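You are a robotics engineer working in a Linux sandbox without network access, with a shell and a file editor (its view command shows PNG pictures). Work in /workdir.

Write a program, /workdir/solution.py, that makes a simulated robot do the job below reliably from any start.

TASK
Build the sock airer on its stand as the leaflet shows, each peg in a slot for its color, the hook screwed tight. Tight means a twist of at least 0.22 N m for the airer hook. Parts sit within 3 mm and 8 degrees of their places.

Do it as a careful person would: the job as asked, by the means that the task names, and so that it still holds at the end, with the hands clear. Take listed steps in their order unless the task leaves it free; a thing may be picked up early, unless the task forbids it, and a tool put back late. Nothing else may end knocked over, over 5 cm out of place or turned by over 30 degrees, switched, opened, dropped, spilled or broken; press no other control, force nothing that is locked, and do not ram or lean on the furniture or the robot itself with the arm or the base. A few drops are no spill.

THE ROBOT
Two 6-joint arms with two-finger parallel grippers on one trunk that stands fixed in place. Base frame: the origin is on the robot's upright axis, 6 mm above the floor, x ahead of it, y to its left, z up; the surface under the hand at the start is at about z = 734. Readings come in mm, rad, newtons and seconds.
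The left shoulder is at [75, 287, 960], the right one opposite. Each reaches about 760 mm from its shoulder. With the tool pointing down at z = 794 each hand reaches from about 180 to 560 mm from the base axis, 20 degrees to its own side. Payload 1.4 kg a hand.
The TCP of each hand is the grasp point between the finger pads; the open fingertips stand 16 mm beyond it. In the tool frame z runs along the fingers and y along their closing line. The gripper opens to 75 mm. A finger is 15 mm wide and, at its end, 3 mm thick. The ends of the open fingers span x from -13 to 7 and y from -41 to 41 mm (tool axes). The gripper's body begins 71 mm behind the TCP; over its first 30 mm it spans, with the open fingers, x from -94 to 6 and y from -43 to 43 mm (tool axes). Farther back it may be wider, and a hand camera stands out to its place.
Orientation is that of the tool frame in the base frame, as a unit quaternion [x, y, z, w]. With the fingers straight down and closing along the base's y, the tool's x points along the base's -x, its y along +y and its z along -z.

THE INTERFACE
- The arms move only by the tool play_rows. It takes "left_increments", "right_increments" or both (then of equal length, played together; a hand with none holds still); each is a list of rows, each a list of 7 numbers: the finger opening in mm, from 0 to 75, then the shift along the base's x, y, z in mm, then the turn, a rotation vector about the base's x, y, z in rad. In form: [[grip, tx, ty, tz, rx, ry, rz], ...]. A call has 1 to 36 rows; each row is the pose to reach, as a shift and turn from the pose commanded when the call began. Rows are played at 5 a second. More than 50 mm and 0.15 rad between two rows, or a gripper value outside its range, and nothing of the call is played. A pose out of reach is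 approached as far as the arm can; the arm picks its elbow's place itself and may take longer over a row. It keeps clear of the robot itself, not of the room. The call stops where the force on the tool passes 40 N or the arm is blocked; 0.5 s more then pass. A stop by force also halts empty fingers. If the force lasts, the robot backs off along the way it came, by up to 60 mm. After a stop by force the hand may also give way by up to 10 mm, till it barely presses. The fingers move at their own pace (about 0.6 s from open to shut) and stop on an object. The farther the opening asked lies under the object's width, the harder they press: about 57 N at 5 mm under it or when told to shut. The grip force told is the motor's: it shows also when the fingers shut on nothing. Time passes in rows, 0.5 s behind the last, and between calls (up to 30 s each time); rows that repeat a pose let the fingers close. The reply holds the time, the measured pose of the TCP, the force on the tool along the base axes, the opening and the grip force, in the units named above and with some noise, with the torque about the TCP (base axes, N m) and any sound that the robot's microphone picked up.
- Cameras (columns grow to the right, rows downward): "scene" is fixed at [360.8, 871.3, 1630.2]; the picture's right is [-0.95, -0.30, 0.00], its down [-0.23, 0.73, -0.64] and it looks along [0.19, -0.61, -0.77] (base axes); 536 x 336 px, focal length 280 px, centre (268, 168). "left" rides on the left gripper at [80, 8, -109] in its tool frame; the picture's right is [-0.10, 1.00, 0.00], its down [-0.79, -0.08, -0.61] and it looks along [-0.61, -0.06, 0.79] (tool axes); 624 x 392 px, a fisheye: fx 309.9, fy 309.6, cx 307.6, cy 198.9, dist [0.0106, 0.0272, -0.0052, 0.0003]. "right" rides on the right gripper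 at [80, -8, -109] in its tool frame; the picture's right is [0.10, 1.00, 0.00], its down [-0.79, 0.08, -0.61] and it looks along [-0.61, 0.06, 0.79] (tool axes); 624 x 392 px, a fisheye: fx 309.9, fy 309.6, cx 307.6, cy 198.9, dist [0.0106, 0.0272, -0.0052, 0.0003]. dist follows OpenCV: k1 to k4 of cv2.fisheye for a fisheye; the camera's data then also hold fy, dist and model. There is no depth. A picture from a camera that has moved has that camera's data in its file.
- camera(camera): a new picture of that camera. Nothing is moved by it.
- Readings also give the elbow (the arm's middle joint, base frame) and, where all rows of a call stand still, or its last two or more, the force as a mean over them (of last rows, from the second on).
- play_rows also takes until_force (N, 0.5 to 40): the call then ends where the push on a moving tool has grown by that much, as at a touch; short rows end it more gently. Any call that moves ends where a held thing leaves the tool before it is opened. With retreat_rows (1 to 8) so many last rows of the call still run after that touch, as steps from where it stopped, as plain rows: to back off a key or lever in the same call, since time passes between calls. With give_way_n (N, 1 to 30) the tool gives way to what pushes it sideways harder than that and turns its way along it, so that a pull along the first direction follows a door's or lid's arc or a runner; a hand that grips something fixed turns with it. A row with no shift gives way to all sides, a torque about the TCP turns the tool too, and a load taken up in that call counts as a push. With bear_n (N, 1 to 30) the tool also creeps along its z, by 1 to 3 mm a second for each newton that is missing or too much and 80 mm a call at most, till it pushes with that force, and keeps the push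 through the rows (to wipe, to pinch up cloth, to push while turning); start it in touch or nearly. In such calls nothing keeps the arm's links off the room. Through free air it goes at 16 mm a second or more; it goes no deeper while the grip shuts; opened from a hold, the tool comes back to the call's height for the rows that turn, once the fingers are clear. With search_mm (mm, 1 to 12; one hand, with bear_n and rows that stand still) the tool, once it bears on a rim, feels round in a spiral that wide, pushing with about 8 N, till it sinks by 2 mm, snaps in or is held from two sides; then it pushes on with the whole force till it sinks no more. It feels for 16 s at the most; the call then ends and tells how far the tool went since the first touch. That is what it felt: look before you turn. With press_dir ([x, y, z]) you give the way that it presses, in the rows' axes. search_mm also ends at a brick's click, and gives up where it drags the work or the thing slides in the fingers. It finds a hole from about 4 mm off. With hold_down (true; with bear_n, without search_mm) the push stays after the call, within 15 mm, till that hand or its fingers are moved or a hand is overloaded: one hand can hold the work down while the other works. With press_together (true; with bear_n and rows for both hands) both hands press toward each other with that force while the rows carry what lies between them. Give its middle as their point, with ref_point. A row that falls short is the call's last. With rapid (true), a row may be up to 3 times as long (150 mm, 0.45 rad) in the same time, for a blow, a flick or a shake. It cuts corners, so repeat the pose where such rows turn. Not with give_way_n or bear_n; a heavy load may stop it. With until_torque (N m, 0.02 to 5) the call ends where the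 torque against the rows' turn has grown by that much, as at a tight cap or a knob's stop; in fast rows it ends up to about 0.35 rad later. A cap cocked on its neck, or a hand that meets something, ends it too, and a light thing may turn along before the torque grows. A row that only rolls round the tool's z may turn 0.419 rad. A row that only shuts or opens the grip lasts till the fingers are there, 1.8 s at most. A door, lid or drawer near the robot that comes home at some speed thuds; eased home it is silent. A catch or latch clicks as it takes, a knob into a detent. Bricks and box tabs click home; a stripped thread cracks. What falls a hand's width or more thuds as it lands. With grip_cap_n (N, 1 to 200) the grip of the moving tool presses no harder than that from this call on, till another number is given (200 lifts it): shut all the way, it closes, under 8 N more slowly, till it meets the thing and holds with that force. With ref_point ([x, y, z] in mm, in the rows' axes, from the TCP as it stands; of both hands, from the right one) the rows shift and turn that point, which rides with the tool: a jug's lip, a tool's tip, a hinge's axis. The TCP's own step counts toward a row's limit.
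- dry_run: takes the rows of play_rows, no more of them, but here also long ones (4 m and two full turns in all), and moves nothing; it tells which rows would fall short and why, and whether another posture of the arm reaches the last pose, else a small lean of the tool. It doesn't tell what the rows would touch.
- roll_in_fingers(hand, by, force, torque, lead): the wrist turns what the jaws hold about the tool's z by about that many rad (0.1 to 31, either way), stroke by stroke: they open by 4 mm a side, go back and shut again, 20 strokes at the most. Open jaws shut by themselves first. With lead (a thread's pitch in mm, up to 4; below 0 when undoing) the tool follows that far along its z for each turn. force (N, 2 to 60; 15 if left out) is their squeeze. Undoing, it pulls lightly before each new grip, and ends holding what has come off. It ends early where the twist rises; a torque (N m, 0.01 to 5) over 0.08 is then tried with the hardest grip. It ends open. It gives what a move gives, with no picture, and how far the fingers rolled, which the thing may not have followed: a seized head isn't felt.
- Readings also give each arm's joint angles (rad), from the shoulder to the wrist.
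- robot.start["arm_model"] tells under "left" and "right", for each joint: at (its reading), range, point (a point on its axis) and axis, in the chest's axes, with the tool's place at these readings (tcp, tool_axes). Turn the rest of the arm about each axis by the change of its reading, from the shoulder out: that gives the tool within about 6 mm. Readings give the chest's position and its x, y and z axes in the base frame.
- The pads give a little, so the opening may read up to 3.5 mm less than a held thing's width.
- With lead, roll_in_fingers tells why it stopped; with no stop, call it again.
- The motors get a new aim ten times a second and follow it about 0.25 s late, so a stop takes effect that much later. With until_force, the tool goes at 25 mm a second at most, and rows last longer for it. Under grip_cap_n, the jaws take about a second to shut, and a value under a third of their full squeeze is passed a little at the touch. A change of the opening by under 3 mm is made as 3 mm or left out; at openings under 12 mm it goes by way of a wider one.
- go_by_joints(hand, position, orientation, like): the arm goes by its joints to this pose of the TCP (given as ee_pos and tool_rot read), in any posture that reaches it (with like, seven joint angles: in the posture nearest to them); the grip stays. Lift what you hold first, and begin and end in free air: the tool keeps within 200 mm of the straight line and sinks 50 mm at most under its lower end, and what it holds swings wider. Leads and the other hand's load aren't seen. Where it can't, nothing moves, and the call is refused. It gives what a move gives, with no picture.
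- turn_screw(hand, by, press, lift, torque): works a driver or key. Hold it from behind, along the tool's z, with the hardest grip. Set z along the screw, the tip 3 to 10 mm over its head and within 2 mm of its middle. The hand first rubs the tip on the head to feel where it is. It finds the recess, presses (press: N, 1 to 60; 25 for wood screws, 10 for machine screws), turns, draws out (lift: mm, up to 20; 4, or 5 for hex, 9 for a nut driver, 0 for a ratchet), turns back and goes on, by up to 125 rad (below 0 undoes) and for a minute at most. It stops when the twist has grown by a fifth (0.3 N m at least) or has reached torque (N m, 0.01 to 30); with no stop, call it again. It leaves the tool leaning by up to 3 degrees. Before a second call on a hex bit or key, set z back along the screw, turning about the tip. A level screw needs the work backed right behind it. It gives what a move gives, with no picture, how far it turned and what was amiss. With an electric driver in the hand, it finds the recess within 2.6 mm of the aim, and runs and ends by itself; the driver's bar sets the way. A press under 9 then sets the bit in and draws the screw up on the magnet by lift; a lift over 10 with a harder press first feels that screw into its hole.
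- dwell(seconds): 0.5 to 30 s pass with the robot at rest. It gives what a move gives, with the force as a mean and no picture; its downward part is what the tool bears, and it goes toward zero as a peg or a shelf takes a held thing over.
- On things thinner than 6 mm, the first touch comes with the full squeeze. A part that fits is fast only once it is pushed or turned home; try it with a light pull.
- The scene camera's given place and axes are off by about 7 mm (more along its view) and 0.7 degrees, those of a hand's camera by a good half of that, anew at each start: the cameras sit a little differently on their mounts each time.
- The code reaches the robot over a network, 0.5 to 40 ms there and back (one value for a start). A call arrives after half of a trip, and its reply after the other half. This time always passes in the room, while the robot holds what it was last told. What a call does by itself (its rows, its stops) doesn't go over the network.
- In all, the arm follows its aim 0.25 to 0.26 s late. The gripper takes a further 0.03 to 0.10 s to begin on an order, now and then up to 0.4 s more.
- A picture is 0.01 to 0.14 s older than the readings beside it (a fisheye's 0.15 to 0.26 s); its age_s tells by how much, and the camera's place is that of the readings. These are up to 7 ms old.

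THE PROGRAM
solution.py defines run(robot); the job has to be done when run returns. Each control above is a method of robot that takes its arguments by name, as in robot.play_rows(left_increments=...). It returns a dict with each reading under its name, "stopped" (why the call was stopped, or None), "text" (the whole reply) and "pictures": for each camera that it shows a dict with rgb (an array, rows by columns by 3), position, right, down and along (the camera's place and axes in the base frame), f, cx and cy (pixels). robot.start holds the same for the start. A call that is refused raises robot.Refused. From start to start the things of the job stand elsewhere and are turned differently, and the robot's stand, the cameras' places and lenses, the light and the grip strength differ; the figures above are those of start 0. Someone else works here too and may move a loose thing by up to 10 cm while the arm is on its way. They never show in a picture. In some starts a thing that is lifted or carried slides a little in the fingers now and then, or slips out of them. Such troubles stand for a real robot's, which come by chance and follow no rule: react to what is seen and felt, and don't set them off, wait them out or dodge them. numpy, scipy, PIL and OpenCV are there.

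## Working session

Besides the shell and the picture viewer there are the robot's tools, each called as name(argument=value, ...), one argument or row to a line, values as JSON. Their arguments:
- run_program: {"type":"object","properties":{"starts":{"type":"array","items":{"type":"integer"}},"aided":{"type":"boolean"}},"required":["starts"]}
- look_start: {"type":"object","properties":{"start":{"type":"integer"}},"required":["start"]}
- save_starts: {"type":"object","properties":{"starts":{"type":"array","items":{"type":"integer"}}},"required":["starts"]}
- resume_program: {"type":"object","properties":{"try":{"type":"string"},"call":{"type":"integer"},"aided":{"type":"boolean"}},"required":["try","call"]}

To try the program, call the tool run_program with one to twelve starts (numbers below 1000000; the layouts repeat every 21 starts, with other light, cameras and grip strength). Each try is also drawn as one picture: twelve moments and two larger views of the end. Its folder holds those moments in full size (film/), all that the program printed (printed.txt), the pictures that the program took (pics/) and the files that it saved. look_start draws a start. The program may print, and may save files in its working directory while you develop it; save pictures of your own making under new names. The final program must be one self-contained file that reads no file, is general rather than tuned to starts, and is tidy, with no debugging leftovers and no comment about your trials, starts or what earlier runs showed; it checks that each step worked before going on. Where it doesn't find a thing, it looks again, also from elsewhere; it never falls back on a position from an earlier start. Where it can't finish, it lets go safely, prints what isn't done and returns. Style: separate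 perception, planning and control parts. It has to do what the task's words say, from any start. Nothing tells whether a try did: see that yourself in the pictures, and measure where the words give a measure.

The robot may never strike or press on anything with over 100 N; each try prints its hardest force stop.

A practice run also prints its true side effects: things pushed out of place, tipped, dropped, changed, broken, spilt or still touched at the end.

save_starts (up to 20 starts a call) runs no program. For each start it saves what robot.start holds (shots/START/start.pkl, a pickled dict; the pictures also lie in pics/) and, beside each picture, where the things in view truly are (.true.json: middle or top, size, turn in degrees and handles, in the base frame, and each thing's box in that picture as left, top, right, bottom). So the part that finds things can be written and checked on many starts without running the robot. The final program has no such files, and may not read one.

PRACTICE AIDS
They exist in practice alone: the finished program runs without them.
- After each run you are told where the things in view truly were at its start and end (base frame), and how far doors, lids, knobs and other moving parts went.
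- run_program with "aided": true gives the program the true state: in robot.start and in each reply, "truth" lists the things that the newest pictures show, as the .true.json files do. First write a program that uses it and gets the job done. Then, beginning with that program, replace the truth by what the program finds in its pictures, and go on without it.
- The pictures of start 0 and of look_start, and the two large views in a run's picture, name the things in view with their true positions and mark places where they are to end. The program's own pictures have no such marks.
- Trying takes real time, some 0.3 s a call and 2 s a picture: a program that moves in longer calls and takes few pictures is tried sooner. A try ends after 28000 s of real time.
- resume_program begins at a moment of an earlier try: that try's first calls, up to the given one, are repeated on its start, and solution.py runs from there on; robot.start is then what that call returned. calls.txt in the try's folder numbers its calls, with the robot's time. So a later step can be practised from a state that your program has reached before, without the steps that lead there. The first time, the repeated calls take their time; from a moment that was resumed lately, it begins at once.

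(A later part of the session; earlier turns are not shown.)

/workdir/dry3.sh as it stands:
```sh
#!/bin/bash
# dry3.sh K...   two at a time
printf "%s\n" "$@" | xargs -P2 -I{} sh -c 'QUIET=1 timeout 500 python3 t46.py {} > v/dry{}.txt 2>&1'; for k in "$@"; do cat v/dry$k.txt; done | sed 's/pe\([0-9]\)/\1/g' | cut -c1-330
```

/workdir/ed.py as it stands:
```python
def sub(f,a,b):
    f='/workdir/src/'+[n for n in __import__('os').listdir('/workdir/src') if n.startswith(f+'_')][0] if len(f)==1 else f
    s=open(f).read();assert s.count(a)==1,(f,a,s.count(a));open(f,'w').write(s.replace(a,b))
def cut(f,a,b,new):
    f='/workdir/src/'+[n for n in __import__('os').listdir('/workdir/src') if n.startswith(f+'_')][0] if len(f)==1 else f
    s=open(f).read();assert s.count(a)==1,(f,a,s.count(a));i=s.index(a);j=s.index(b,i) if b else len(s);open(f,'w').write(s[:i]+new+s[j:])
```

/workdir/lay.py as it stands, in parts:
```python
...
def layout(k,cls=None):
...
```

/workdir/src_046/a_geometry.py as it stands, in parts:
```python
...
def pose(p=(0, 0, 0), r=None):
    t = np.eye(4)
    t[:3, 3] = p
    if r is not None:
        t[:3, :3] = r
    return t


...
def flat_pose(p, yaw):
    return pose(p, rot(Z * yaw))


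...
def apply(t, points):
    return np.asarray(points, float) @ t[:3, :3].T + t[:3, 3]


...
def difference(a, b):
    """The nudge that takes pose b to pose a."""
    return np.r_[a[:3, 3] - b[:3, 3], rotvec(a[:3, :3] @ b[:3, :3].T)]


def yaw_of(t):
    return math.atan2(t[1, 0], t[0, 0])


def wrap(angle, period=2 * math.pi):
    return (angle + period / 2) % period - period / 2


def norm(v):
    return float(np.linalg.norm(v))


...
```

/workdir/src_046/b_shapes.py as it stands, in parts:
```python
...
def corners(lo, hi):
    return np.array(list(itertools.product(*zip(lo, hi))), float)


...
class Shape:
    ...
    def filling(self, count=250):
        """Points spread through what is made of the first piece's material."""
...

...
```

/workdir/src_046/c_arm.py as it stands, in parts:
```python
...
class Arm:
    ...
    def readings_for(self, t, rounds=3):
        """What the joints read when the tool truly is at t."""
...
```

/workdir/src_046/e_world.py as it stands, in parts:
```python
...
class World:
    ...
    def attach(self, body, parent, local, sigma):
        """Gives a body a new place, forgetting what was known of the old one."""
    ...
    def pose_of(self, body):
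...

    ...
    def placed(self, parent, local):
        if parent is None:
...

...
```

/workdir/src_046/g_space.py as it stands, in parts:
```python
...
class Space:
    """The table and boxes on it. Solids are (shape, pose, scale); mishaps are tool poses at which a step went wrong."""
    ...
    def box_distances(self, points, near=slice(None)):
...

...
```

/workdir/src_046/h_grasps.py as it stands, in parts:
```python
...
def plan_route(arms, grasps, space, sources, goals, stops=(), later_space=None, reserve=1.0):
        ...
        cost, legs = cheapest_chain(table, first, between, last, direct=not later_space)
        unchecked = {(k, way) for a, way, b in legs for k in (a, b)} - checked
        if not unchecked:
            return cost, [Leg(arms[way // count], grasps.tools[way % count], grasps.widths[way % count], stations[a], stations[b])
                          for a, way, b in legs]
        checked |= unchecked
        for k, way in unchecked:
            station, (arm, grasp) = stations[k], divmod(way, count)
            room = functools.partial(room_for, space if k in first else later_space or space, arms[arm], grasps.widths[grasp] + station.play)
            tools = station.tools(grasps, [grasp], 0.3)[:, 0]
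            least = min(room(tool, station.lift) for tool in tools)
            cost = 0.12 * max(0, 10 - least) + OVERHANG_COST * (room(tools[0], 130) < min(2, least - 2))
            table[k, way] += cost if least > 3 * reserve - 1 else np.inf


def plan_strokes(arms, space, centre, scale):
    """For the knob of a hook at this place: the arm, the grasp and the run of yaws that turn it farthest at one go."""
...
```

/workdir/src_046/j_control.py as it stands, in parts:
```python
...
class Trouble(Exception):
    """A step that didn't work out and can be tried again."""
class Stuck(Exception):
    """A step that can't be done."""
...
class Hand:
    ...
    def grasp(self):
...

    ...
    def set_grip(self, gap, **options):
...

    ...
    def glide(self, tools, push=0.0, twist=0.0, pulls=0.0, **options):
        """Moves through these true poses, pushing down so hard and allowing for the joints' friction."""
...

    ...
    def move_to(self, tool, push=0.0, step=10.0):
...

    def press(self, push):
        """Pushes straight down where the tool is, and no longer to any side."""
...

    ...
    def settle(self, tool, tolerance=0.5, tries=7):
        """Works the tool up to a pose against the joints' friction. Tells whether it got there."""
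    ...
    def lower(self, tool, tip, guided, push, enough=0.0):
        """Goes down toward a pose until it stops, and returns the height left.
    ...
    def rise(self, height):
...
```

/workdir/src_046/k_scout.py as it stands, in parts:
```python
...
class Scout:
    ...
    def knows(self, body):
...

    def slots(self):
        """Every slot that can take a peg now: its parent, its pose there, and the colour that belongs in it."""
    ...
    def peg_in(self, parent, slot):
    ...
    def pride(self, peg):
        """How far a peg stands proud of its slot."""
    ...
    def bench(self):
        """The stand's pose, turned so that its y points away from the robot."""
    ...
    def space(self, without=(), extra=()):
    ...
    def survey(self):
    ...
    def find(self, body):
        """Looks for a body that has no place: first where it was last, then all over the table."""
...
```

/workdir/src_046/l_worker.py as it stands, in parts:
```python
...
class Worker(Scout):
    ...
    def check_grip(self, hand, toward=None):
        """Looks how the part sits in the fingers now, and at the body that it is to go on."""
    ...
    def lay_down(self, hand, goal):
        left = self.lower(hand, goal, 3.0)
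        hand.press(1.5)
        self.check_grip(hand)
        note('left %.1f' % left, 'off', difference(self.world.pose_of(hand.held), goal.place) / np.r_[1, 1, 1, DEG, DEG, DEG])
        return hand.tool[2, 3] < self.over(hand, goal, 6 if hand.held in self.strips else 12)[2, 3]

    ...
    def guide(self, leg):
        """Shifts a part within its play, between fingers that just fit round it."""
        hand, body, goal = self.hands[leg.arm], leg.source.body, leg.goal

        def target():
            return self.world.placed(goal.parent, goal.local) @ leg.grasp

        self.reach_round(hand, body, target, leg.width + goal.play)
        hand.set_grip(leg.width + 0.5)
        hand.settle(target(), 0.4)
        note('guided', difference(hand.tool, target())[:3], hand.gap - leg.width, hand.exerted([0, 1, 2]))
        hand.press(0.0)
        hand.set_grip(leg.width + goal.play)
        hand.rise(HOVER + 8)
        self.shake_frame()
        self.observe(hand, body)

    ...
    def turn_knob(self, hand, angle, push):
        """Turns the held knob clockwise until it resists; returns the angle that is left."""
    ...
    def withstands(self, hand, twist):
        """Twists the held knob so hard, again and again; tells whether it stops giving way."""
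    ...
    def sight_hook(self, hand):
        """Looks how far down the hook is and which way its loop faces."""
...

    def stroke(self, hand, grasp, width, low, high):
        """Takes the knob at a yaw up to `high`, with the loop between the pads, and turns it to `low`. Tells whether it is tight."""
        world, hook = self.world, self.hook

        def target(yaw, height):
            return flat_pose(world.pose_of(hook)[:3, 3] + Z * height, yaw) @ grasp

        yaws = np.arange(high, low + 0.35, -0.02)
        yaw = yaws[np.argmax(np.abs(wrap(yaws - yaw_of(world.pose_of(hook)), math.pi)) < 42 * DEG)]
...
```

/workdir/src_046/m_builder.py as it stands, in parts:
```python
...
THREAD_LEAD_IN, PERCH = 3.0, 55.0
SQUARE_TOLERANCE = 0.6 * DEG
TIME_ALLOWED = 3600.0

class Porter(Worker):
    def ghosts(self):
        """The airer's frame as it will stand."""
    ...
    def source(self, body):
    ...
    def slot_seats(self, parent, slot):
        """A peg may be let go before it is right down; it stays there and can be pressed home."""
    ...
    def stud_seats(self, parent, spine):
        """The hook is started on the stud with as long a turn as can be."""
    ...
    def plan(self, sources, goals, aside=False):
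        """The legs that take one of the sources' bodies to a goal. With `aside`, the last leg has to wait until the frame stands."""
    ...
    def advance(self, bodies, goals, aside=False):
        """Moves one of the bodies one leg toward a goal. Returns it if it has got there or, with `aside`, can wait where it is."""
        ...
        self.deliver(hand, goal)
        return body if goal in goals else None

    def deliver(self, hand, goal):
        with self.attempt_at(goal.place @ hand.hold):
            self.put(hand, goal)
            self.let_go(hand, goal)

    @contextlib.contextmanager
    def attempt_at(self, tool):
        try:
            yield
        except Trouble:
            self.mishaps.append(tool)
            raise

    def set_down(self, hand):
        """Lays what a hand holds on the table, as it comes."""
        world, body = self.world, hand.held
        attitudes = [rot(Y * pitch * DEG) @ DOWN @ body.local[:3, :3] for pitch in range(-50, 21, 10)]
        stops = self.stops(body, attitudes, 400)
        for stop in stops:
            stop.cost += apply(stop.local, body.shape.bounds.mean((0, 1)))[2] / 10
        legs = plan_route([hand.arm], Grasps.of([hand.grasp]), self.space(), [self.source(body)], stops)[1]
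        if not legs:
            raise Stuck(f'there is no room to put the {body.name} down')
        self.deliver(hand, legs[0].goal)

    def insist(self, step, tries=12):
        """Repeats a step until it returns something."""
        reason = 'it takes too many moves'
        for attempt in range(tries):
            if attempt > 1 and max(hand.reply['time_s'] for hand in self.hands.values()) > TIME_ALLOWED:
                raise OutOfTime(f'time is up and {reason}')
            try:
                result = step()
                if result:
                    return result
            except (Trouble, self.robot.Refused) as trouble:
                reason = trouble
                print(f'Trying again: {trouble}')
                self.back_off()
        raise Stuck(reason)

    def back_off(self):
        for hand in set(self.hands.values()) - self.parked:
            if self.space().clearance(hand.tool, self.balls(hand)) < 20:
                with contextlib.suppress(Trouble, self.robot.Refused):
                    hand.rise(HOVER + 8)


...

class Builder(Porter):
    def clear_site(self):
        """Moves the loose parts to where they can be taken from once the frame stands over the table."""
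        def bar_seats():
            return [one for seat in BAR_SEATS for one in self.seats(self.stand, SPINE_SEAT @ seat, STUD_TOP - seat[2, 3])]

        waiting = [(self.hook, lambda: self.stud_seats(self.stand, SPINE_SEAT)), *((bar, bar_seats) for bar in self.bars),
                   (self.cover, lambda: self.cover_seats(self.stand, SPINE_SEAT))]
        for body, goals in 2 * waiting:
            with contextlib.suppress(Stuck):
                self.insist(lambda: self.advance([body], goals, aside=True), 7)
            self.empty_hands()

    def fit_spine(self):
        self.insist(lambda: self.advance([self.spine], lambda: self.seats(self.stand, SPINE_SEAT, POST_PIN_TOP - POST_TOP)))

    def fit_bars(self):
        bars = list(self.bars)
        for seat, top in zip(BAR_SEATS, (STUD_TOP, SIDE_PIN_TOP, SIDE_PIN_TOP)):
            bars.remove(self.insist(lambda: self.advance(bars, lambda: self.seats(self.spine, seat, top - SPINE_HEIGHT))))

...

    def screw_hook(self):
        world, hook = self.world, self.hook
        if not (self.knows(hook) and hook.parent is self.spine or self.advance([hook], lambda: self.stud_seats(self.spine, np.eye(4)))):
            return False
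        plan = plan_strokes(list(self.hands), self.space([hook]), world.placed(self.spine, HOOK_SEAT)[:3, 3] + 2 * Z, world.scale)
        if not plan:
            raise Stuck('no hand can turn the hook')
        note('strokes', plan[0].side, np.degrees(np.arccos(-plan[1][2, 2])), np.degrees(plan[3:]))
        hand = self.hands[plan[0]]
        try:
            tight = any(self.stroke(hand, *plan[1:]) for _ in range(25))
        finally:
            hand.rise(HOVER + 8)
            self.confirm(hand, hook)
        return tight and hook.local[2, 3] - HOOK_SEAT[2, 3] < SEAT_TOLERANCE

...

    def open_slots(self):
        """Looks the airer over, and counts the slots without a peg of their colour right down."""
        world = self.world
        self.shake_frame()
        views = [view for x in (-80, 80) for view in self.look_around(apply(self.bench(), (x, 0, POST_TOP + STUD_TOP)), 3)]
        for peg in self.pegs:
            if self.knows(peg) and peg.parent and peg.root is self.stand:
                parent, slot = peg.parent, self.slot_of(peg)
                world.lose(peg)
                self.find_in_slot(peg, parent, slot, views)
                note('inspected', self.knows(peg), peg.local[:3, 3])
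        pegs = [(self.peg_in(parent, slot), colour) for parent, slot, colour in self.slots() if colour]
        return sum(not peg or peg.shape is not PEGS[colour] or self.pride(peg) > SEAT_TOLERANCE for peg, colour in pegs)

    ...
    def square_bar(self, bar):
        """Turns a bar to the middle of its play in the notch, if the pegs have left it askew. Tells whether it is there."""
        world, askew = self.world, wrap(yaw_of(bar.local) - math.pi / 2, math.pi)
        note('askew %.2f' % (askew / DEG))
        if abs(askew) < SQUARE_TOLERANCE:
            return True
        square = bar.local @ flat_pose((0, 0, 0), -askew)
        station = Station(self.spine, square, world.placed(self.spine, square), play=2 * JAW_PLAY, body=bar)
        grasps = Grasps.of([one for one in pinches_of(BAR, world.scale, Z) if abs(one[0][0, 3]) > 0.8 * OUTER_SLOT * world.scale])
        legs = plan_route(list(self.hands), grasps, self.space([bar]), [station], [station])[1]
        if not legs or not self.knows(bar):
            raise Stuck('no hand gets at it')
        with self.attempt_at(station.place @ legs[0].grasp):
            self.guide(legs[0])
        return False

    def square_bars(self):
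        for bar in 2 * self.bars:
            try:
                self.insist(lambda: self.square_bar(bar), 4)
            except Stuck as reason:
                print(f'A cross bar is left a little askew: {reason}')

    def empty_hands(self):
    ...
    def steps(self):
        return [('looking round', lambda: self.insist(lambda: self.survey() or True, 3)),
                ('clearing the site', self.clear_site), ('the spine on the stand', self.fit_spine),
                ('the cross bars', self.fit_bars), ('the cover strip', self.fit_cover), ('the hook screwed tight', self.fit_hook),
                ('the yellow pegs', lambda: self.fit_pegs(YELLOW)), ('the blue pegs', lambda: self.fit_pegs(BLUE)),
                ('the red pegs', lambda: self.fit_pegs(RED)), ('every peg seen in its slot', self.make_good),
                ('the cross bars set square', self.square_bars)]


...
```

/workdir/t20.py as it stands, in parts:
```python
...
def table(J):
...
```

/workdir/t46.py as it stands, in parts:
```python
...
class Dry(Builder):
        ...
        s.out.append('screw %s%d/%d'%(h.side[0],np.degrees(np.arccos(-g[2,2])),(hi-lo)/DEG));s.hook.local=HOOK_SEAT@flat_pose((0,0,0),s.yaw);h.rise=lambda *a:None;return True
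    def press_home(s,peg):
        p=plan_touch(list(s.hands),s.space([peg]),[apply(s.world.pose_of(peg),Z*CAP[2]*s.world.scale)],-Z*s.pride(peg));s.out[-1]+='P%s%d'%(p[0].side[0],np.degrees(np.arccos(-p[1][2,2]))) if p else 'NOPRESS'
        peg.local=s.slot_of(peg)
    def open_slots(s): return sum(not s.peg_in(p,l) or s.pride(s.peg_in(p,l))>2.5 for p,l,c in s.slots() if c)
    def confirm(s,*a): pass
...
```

```bash
cd /workdir && cat ed.py && cat t20.py && python3 - <<'E'
from ed import *
sub('h',"""            room = functools.partial(room_for, space if k in first else later_space or space, arms[arm], grasps.widths[grasp] + station.play)
            tools = station.tools(grasps, [grasp], 0.3)[:, 0]
            least = min(room(tool, station.lift) for tool in tools)
            cost = 0.12 * max(0, 10 - least) + OVERHANG_COST * (room(tools[0], 130) < min(2, least - 2))
""","""            room = functools.partial(room_for, space if k in first else later_space or space, arms[arm])
            tools, gap = station.tools(grasps, [grasp], 0.3)[:, 0], grasps.widths[grasp] + station.play
            least = min(room(gap, tool, station.lift) for tool in tools)
            if k in last and least > 0:
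                least = min(least, room(grasps.widths[grasp] + 4, tools[0], station.lift))
            cost = 0.12 * max(0, 10 - least) + OVERHANG_COST * (room(gap, tools[0], 130) < min(2, least - 2))
""")
E
cat > t94.py <<'E'
"""slots of the middle bar and spine by hook yaw"""
from t46 import *
A.note=lambda *a:None
for k in map(int,sys.argv[1:]):
    J,W=layout(k,Dry);table(J)
    W.attach(J.spine,J.stand,SPINE_SEAT,SEATED)
    for b,s in zip(J.bars,BAR_SEATS): W.attach(b,J.spine,s,SEATED)
    W.attach(J.cover,J.spine,COVER_SEAT,SEATED);W.attach(J.hook,J.spine,HOOK_SEAT,SEATED)
    for p,l,c in J.slots():
        if not c: continue
        o=[]
        for yaw in range(0,180,20):
            J.hook.local=HOOK_SEAT@flat_pose((0,0,0),yaw*DEG)
            legs=J.plan([J.source(b) for b in J.pegs if b.shape is PEGS[c]],J.slot_seats(p,l))
            o.append('%d%s%d^%.0f'%(len(legs),legs[-1].arm.side[0],round(np.degrees(np.arccos(-legs[-1].grasp[2,2]))),legs[-1].goal.local[2,3]-l[2,3]) if legs else 'X')
            if yaw==0 and o[0].endswith('^0') and abs(p.local[0,3])>20: break
        if any(not x.endswith('^0') for x in o): print(k,c,W.placed(p,l)[:2,3].round(),*(o if len(set(o))>1 else o[:1]),flush=True)
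E
(timeout 570 python3 t94.py 0 1 2 4 5 6 7 8 9 10 > v/a.txt 2>&1 &  timeout 570 python3 t94.py 11 12 13 14 15 16 17 18 19 20 > v/b.txt 2>&1; wait); cat v/a.txt v/b.txt
```

```text
def sub(f,a,b):
    f='/workdir/src/'+[n for n in __import__('os').listdir('/workdir/src') if n.startswith(f+'_')][0] if len(f)==1 else f
    s=open(f).read();assert s.count(a)==1,(f,a,s.count(a));open(f,'w').write(s.replace(a,b))
def cut(f,a,b,new):
    f='/workdir/src/'+[n for n in __import__('os').listdir('/workdir/src') if n.startswith(f+'_')][0] if len(f)==1 else f
    s=open(f).read();assert s.count(a)==1,(f,a,s.count(a));i=s.index(a);j=s.index(b,i) if b else len(s);open(f,'w').write(s[:i]+new+s[j:])
from lay import *
def table(J):
    W=J.world;b=J.bench()
    J.top=TopView([],W.table);kit=np.vstack([apply(t,shape_balls(sh,s)[:,:3]) for sh,t,s in map(W.solid,W.bodies)]);kit=apply(inv(b),kit)
    J.table_top=J.top.region(apply(b,corners((kit[:,0].min()-80,min(-222,kit[:,1].min()-20),0),(max(640,kit[:,0].max()+140),max(130,kit[:,1].max()+15),1))))
if __name__=='__main__':
  for k in map(int,sys.argv[1:]):
    J,W=layout(k,Builder);table(J);t=time.time();print(k,[b.name for b in W.bodies if b.name not in('peg','stand','rack') and J.in_the_way(b)])
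    for b in J.bars:
        if J.in_the_way(b): J.route([b],J.seats(J.stand,SPINE_SEAT@BAR_SEATS[0],33),True)
    if J.in_the_way(J.cover): J.route([J.cover],J.seats(J.stand,SPINE_SEAT@COVER_SEAT,21),True)
    legs=J.route([J.hook],J.standing_stops(J.hook));print(time.time()-t)
    for l in legs or []: print([np.degrees(np.arccos(-(s.place@l.grasp)[2,2])).round() for s in (l.source,l.goal)],np.degrees(np.arccos(l.goal.local[2,2])))
0 5 [628. 110.] 1l40^34 1l40^34 1l36^34 1l36^34 1l40^16 1l40^16 1l36^34 1l36^34 1l40^34
0 6 [682. 104.] 1l52^25 1l52^34 1l52^34 1l52^34 1l52^34 1l52^34 1l52^34 1l52^25 1l52^25
0 6 [671.   5.] 1l60^34
1 6 [609.  70.] 1l36^0 1l40^16 1l44^25 1l40^8 1l44^16 1l44^16 1l36^0 1l36^0 1l36^0
5 6 [618. 184.] 1l44^34 1l48^34 1l32^34 1l32^34 1l32^34 1l32^34 1l32^34 1l44^25 1l40^25
7 6 [603. 160.] 1l36^0 1l32^0 1l36^0 1l32^25 1l32^25 1l36^0 1l36^0 1l36^0 1l36^0
9 6 [594.  86.] 1l40^25 1l48^34 1l36^34 1l36^34 1l36^34 1l36^34 1l44^25 1l44^25 1l40^25
12 6 [644. 152.] 1l40^0 1l36^0 1l36^0 1l44^16 1l44^16 1l36^0 1l40^0 1l40^0 1l40^0
13 5 [630.  33.] X X X X 1r56^25 1r56^25 X X X
13 6 [682.  31.] 1l56^25
13 6 [679. -63.] 1r52^8
13 5 [633. 127.] 1l64^34
13 6 [685. 126.] 1l52^8
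13 7 [578. 175.] X
14 5 [638.  85.] X X X 1l60^34 1l56^34 1l56^34 1l60^34 X X
14 6 [694.  84.] 1l56^34
14 5 [637. -18.] 1r52^8
14 6 [693. -18.] 1r60^34
16 5 [646.  46.] X X X 1l56^25 1l60^25 1l60^25 1l56^25 X X
16 6 [698.  40.] 1l60^34 1l60^34 1l60^34 1l60^34 1l60^34 1l60^34 1l56^25 1l60^34 1l60^34
16 6 [687. -55.] 1r56^25
16 6 [709. 135.] 1l52^8
18 6 [594. 101.] 1l32^0 1l44^25 1l36^34 1l36^34 1l36^34 1l36^34 1l36^34 1l32^0 1l32^0
19 6 [629.  12.] 1l52^34
```

```bash
cd /workdir && for r in 047_start14 047_start35 047_start34 044_start16 043_start13; do echo == $r; awk '/Done: the hook/{p=1} p' runs/$r/log.txt | grep -a "^route\|PRINT\|^entry\|^left\|^rocked\|^seat" | head -12 | sed 's/array//g' | cut -c1-170; done
```

```text
== 047_start14
PRINT 664 Done: the hook screwed tight
route peg 5.3 [('left', '40', 'w16', ([-10.1,   0. ,  19.2]), ([636.2,  85.1, 875. ]), 2.8333333333333335)]
entry -17.0 [-1.1  0.3]
left -0.2 at 1.9 N
seat [ -4.5  -0.1  24.  -14.1   1.1 179.2]
rocked 12 N to -3.6
rocked 12 N to -4.2
seat [  1.7   0.8 -22.7  -1.4   2.8   0.4]
route peg 4.8 [('left', '56', 'w16', ([-14.8,   0. ,  17.1]), ([637.2, 188.3, 873.7]), 2.8333333333333335)]
entry -19.3 [-2.2  1.1]
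left -10.2 at 3.3 N
seat [ 0.5  0.3 15.4  1.   2.  -0.2]
== 047_start35
PRINT 596 Done: the hook screwed tight
route peg 5.8 [('left', '60', 'w16', ([-16.1,   0. ,  16.4]), ([633.2,  82.8, 872.1]), 2.8333333333333335)]
entry -11.5 [ 0.5 -0.2]
left 22.9 at 8.6 N
entry -13.0 [0.1 1.3]
left 22.6 at 7.5 N
entry -13.0 [0.4 0.4]
rocked 12 N to 12.7
rocked 12 N to 11.9
rocked 12 N to 11.0
rocked 12 N to 10.4
rocked 16 N to 7.0
== 047_start34
PRINT 558 Done: the hook screwed tight
route peg 6.1 [('left', '44', 'w15', ([-11.8,   0. ,  18.8]), ([622. ,  27.2, 860.9]), 3.1333333333333333)]
entry -13.5 [ 0.3 -0.5]
left 0.1 at 5.5 N
seat [ 0.1  0.4 35.7  1.2 -0.9  2.4]
rocked 12 N to -41.6
seat [  1.8   0.1 -35.9  -0.9   2.9  -0.1]
route peg 6.2 [('left', '64', 'w15', ([-18.6,   0. ,  15.7]), ([627.1, 119.6, 860. ]), 3.1333333333333333)]
entry -13.1 [ 1.1 -1.4]
left -1.3 at 6.0 N
seat [ -5.1  -0.6  36.  -13.5  -1.  178.6]
rocked 12 N to -14.4
== 044_start16
PRINT 652 Done: the hook screwed tight
route peg inf []
PRINT 652 Leaving a slot for later: no hand gets the peg to its place
route peg 2.9 [('left', '40', 'w15', ([-10.5,   0. ,  19.2]), ([652.9, 146.9, 842.1]), 0.0)]
entry -2.6 [ 3.7 -2. ]
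entry -4.6 [ 3.5 -1.5]
entry -19.2 [-1.3 -0.1]
rocked 12 N to -9.6
rocked 12 N to -9.5
left -9.5 at 12.0 N
seat [  -0.1    0.1    0.6   -0.1    0.2 -178.5]
route peg 1.9 [('right', '48', 'w15', ([12.9,  0. , 18.3]), ([634.2, -44.5, 843.9]), 0.0)]
== 043_start13
PRINT 562 Done: the hook screwed tight
route peg 9.0 [('right', '16', 'w15', ([ 3.9,  0. , 20.1]), ([455.4, -58.6, 825.7]), 0.0), ('left', '44', 'w15', ([11.8,  0. , 18.8]), ([625.9,  27.6, 857.9]), 3.13333333
entry -17.0 [-0.2 -0.3]
left -9.5 at 14.7 N
seat [ 0.2  0.3  0.7  0.3 -0.9  0.1]
route peg 4.8 [('left', '44', 'w15', ([11.8,  0. , 18.8]), ([625.3,  28.6, 857.9]), 3.1333333333333333)]
entry -13.7 [3.  2.1]
left 1.4 at 3.4 N
seat [-5.6  0.7 34.7 -0.5 -8.9 -0.7]
seat [-0.2 -0.1 -0.1  0.2 -0.4 -0.5]
route peg 5.5 [('right', '16', 'w15', ([-3.9,  0. , 20.1]), ([455.8, -56.4, 826.7]), 0.0), ('left', '40', 'w15', ([-10.6,   0. ,  19.2]), ([629.7, 121.9, 827.7]), 0.0)]
entry -14.8 [ 0.2 -0.3]
```

```bash
cd /workdir && python3 - <<'E'
from ed import *
cut('l','    def stroke(self, hand, grasp, width, low, high):',None,'''    @contextlib.contextmanager
    def holding_knob(self, hand, grasp, width, first, last):
        """Holds the knob at the first yaw of a run that has the loop between the pads. Gives the clockwise turn to the run's end."""
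        world, hook, middle = self.world, self.hook, (first + last) / 2

        def target(yaw, height):
            return flat_pose(world.pose_of(hook)[:3, 3] + Z * height, yaw) @ grasp

        yaws = first + np.sign(last - first) * np.arange(0, abs(last - first) - 0.35, 0.02)
        yaw = yaws[np.argmax(np.abs(wrap(yaws - yaw_of(world.pose_of(hook)), math.pi)) < 42 * DEG)]
        hand.grip = width + HOOK_PLAY
        now = middle + wrap(yaw_of(hand.tool @ inv(grasp)) - middle)
        if norm(difference(hand.tool, target(now, 0))) < 12:
            hand.glide(self.arc(target(now, 4), now - yaw, 0.1))
        else:
            self.go(hand, hand.arm.readings_for(target(yaw, HOVER)))
            self.sight_hook(hand)
            hand.move_to(target(yaw, 4))
        self.sight_hook(hand)
        hand.settle(target(yaw, 1.5), 1.3, 4)
        hand.set_grip(width - SQUEEZE)
        if hand.gap < width - 5:
            hand.set_grip(width + HOOK_PLAY)
            raise Trouble('the knob is not between the fingers')
        yield yaw - last
        hand.press(0.5)
        hook.local = hook.local @ flat_pose((0, 0, 0), yaw_of(hand.tool @ inv(grasp)) - yaw)
        hand.set_grip(width + HOOK_PLAY)

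    def stroke(self, hand, grasp, width, low, high):
        """Screws the hook on as far as the hand gets at one go. Tells whether it is tight."""
        with self.holding_knob(hand, grasp, width, high, low) as left:
            for _ in range(8):
                left = self.turn_knob(hand, left, 2.0)
                tight = (hand.reply['stopped'] or -hand.twist > 0.3) and self.withstands(hand, TIGHT_TWIST)
                if tight or left < 0.25:
                    break
        return tight

    def stroke_back(self, angle, hand, grasp, width, low, high):
        with self.holding_knob(hand, grasp, width, low, high) as left:
            hand.glide(self.arc(hand.tool, max(-angle, left), 0.04), 2.0)
''')
cut('m','    def screw_hook(self):','    def open_slots(self):','''    @contextlib.contextmanager
    def at_hook(self):
        """Gives the hand, the grasp and the run of yaws for turning the hook; afterwards looks how it sits."""
        world = self.world
        plan = plan_strokes(list(self.hands), self.space([self.hook]), world.placed(self.spine, HOOK_SEAT)[:3, 3] + 2 * Z, world.scale)
        if not plan:
            raise Stuck('no hand can turn the hook')
        note('strokes', plan[0].side, np.degrees(np.arccos(-plan[1][2, 2])), np.degrees(plan[3:]))
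        hand, self.hook_is_tight = self.hands[plan[0]], False
        try:
            yield hand, *plan[1:]
        finally:
            hand.rise(HOVER + 8)
            self.confirm(hand, self.hook)

    def screw_hook(self):
        hook = self.hook
        if not (self.knows(hook) and hook.parent is self.spine or self.advance([hook], lambda: self.stud_seats(self.spine, np.eye(4)))):
            return False
        with self.at_hook() as plan:
            tight = any(self.stroke(*plan) for _ in range(25))
        self.hook_is_tight = tight and hook.local[2, 3] - HOOK_SEAT[2, 3] < SEAT_TOLERANCE
        return self.hook_is_tight

    def fit_hook(self):
        self.insist(lambda: self.hook_is_tight or self.screw_hook())

    def turn_loop_aside(self, pegs, seats):
        """Unscrews the hook a little if that lets the fingers straddle its loop on the way to a slot. Tells whether it did."""
        hook, local = self.hook, self.hook.local
        angle = (math.pi / 2 - yaw_of(local)) % math.pi
        if abs(wrap(angle, math.pi)) < 8 * DEG or not all(map(self.knows, [hook, *pegs])):
            return False
        hook.local = local @ flat_pose((0, 0, 0), angle)
        legs = self.plan([self.source(peg) for peg in pegs], seats)
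        hook.local = local
        if legs:
            with self.at_hook() as plan:
                self.stroke_back(angle, *plan)
        return bool(legs)

    def fill_slot(self, parent, slot, pegs, last_resort):
        """Does the next thing that it takes to get one of the pegs right down into a slot. Returns the peg once it is."""
        for peg in pegs:
            self.find(peg)
        peg = self.peg_in(parent, slot)
        if not peg or self.pride(peg) > PEG_REACH - LOOSE_LENGTH:
            try:
                self.advance([peg] if peg else pegs, lambda: self.slot_seats(parent, slot))
            except Stuck:
                if not (last_resort and self.turn_loop_aside(pegs[:1], self.slot_seats(parent, slot))):
                    raise
        elif self.pride(peg) > SEAT_TOLERANCE:
            self.press_home(peg)
        else:
            return peg
        return None

    def fit_pegs(self, colour):
        """Fills the slots of one colour from the back to the front. In a second round, the rack has room to pass a peg from hand to hand."""
        def order(entry):
            x, y, _ = (inv(self.bench()) @ self.world.placed(*entry[:2]))[:3, 3]
            return 0.2 * abs(x) - y

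        slots = [entry[:2] for entry in sorted(self.slots(), key=order) if entry[2] == colour]
        spare = [peg for peg in self.pegs if peg.shape is PEGS[colour]]
        for last_resort, slot in itertools.product((False, True), slots):
            spare = [peg for peg in spare if not any(self.peg_in(*one) is peg for one in slots)]
            pegs = [self.peg_in(*slot)] if self.peg_in(*slot) else spare
            try:
                if pegs:
                    self.insist(lambda: self.fill_slot(*slot, pegs, last_resort), 16)
            except Stuck as reason:
                print(f'Leaving a slot for later: {reason}')
                self.empty_hands()
                spare = [peg for peg in spare if self.knows(peg) and peg.parent is self.rack]
        self.fit_hook()

''')
sub('m','''class Builder(Porter):
    def clear_site(self):
        """Moves the loose parts to where they can be taken from once the frame stands over the table."""
''','''class Builder(Porter):
    hook_is_tight = False

    def check_site(self):
        self.insist(lambda: self.survey() or True, 3)
        trunk = Space(-np.inf, [], fixtures=[(pose(SLAB[0]), SLAB[1])])
        for shape, place, scale in self.ghosts():
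            if trunk.box_distances(apply(place, scale * shape.filling())).min() < -TRUNK_DOUBT:
                raise Stuck("the stand is so near that the robot's trunk is in the airer's way")

    def clear_site(self):
        """Moves the loose parts to where they can be taken from once the frame stands over the table."""
''')
sub('m',"""[('looking round', lambda: self.insist(lambda: self.survey() or True, 3)),
                ('clearing the site', self.clear_site), ('the spine on the stand', self.fit_spine),""","""[('looking round', self.check_site), ('clearing the site', self.clear_site), ('the spine on the stand', self.fit_spine),""")
sub('m',"""SQUARE_TOLERANCE = 0.6 * DEG
TIME_ALLOWED = 3600.0""","""SQUARE_TOLERANCE, STAND_PLAY = 1.0 * DEG, 0.7 * DEG
TRUNK_DOUBT = 7.0
TIME_ALLOWED = 4500.0""")
sub('m',"flat_pose((0, 0, 0), -askew)","flat_pose((0, 0, 0), -askew - STAND_PLAY * np.sign(askew))")
sub('m',"""        for bar in 2 * self.bars:
            try:
                self.insist(lambda: self.square_bar(bar), 4)
            except Stuck as reason:
                print(f'A cross bar is left a little askew: {reason}')
""","""        for bar in self.bars:
            with contextlib.suppress(Stuck, OutOfTime):
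                self.insist(lambda: self.square_bar(bar), 3)
""")
sub('l',"hand.settle(target(), 0.4)","hand.settle(target(), 0.4, 10)")
sub('l',"""        left = self.lower(hand, goal, 3.0)
        hand.press(1.5)
        self.check_grip(hand)
        note('left %.1f' % left, 'off',""","""        self.lower(hand, goal, 3.0)
        hand.press(1.5)
        self.check_grip(hand)
        note('laid off',""")
sub('t46.py',"    def press_home(s,peg):","    def stroke_back(s,a,h,*r): s.out.append('BACK%d'%(a/DEG));s.hook.local=s.hook.local@flat_pose((0,0,0),a)\n    def press_home(s,peg):")
E
cat > t95.py <<'E'
from t46 import *
for k in range(21):
    J,W=layout(k,Dry)
    trunk=Space(-np.inf,[],fixtures=[(pose(SLAB[0]),SLAB[1])])
    print(k,'%.0f'%min(trunk.box_distances(apply(p,s*sh.filling())).min() for sh,p,s in J.ghosts()),end='; ')
E
python3 t95.py; ./dry3.sh 13 14 16 0
```

```text
0 274; 1 205; 2 150; 3 -5; 4 112; 5 201; 6 213; 7 203; 8 247; 9 179; 10 203; 11 195; 12 252; 13 293; 14 288; 15 185; 16 300; 17 152; 18 188; 19 219; 20 166; Leaving a slot for later: no hand gets the peg to its place
13 38s rho12_ rco24_ | lsp48 | lcr32 lcr24 lcr40 | rco48 | rho44T100 screw l48/126 | l64^3.1Pl40 r44 r38 r26 r59x^2.8Pl15 BACK65 r12R l64^3.1Pl47 screw l48/126 | l57^3.1Pl52 r11R l52^2.8Pl52 r51^2.8Pr52 r32 r49 r16 | r35 r12R l64x | | Gr16/92 Gl16/-92 Gl8/90 |
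14 46s PUSHho(17,-30)r62 rho53_ | lsp48 | lcr32 lcr32 lcr48 | rco48^6.0 lco56 | lho44T100 screw l48/132 | l56^3.1Pl34 l36 r22R r52^2.3Pr46 r45 r33 r20xR l36 | l56^3.1Pl46 r60^3.1Pr64 r11R l48^2.5Pl52 r40 r24 r63x | l68x r38x | | Gl8/102 Gl8/102 Gr16/104 |
Leaving a slot for later: no hand gets the peg to its place
16 52s PUSHho(6,34)r59 lho44_ PUSHco(34,-6)r44 | lsp16_ rsp48 | lcr32 lcr40 lcr48 | rco48^6.0 rco64 | lho44T100 screw l48/120 | l40 r48 r49 r64x^3.1Pl21 r32 BACK73 r7R l60^3.1Pl53 screw l48/120 | l56^3.1Pl52 r11R l52^2.8Pl52 r57^3.1Pr58 r45 r20 r58x | r53 r20R l48x | | Gl16/97 Gr16/97 Gl8/95 |
0 29s lho13_ rco24_ | lsp16_ rsp48 | lcr32 lcr32 lcr40 | rco48 | lho44T135 screw l36/138 | l39^3.1Pl42 l48 r16R l36 l63 r17R l28 r36 | l52^2.8Pl52 l56^3.1Pr58 l52^2.8Pl46 l36 r68x r27 | r48 l51x | | Gl8/-99 Gl8/-99 Gl16/101 |
```

```bash
cd /workdir && ls -d runs/*start3 runs/*start24; cat lay.py | head -40; cat > t95.py <<'E'
from t46 import *
J,W=layout(3,Dry)
print(W.pose_of(J.stand).round(2),W.scale)
for sh,p,s in J.ghosts():
    print(apply(p,s*corners(sh.low,sh.high))[::2].round(0).tolist(), apply(p,s*sh.high)[2])
E
python3 t95.py
```

```text
runs/008_start3
runs/044_start3
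runs/047_start24
from dbg import *
def survey_dir(k): return sorted(glob.glob(f'/workdir/runs/00[89]_start{k}')+glob.glob(f'/workdir/runs/010_start{k}'))[-1]
def layout(k,cls=None):
    f=f'/workdir/v/start{k}.pkl'
    if not os.path.exists(f): pickle.dump(pickle.load(open(survey_dir(k)+'/log.pkl','rb'))[0],open(f,'wb'))
    class R: start=pickle.load(open(f,'rb'));Refused=ZeroDivisionError
    J=(cls or Scout)(R);W=J.world;x,cov,bs=pickle.load(open(f'/workdir/v/w{k}.pkl','rb'))
    if k in(9,17):
        bs=list(bs);i=[n for n,_ in bs].index('spine');a,b=bs[i][1],bs[i+3][1];bs[i]=('spine',b);bs[i+3]=('bar',shifted(a,a[:3,0]*np.sign(a[0,0])*30))
    X0=W.x.copy();X0[W.SCALE],X0[W.HEIGHT]=x[84:86];W.set_state(X0);pegs=iter(J.pegs);bars=iter(J.bars)
    for name,local in bs:
        b=next(pegs) if name=='peg' else next(bars) if name=='bar' else getattr(J,name)
        W.attach(b,J.rack if name=='peg' else None,local,ON_TABLE)
    h=pickle.load(open(f'/workdir/v/hook{k}.pkl','rb'));c=apply(h,Z*8)
    yaw={8:-83*DEG,16:165*DEG}.get(k,math.atan2(h[1,2],h[0,2]))
    W.attach(J.hook,None,resting(HOOK,W.scale,rot(Z*yaw)@lying(HOOK,70*DEG),c[:2]),ROLLED_ABOUT)
    return J,W
def draw(J,extra=(),k=0.3):
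    W=J.world;im=np.full((int(1000*k),int(1600*k),3),255,np.uint8)
    P=lambda p:np.c_[(950-p[:,1])*k,(950-p[:,0])*k]
    for a in W.arms.values():
        for r in (500,600,690): cv2.circle(im,tuple(P(a.foot[None])[0].astype(int)),int(r*k),(225,225,225),1)
    for sh,t,s in [W.solid(b) for b in W.bodies]:
        for piece,m in zip(sh.pieces,sh.material): cv2.fillConvexPoly(im,cv2.convexHull((8*P(apply(t,piece*s))).astype(np.int32)),tuple((COLOURS[m][::-1]*230).tolist()),cv2.LINE_AA,3)
    for sh,t,s in extra:
        cv2.polylines(im,[cv2.convexHull((8*P(apply(t,np.vstack(sh.pieces)*s))).astype(np.int32))],True,(200,0,200),1,cv2.LINE_AA,3)
    return im
def ghosts(J):
    W=J.world;sp=W.placed(J.stand,pose((0,0,75)))
    return [(SPINE,sp,W.scale)]+[(BAR,sp@W.sized(flat_pose((x,0,14),math.pi/2)),W.scale) for x in(-100,0,100)]+[(COVER,sp@W.sized(pose((0,0,26))),W.scale)]
if __name__=='__main__':
    ims=[]
    for k in range(21):
        J,W=layout(k);im=draw(J,ghosts(J),0.25);cv2.putText(im,'%d s%.2f'%(k,W.scale),(3,14),0,0.5,(0,0,0),1);ims.append(im[20:230])
    mont(ims,'v/m.png',4)
[[ -0.7  -0.7   0.  238.9]
 [  0.7  -0.7   0.  505.7]
 [ -0.    0.    1.  738.2]
 [  0.    0.    0.    1. ]] 1.0015999522676233
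[[364.0, 392.0, 813.0], [343.0, 373.0, 814.0], [135.0, 639.0, 813.0], [114.0, 620.0, 813.0]] 860.361905656447
[[327.0, 432.0, 839.0], [306.0, 413.0, 840.0], [172.0, 599.0, 839.0], [151.0, 580.0, 839.0]] 849.3825115039937
[[329.0, 608.0, 827.0], [348.0, 588.0, 827.0], [130.0, 424.0, 828.0], [149.0, 404.0, 828.0]] 839.8181419919172
[[397.0, 535.0, 827.0], [416.0, 514.0, 827.0], [198.0, 351.0, 828.0], [217.0, 330.0, 828.0]] 839.8887969253304
[[261.0, 682.0, 827.0], [280.0, 661.0, 827.0], [62.0, 498.0, 828.0], [81.0, 477.0, 828.0]] 839.7474870585039
```

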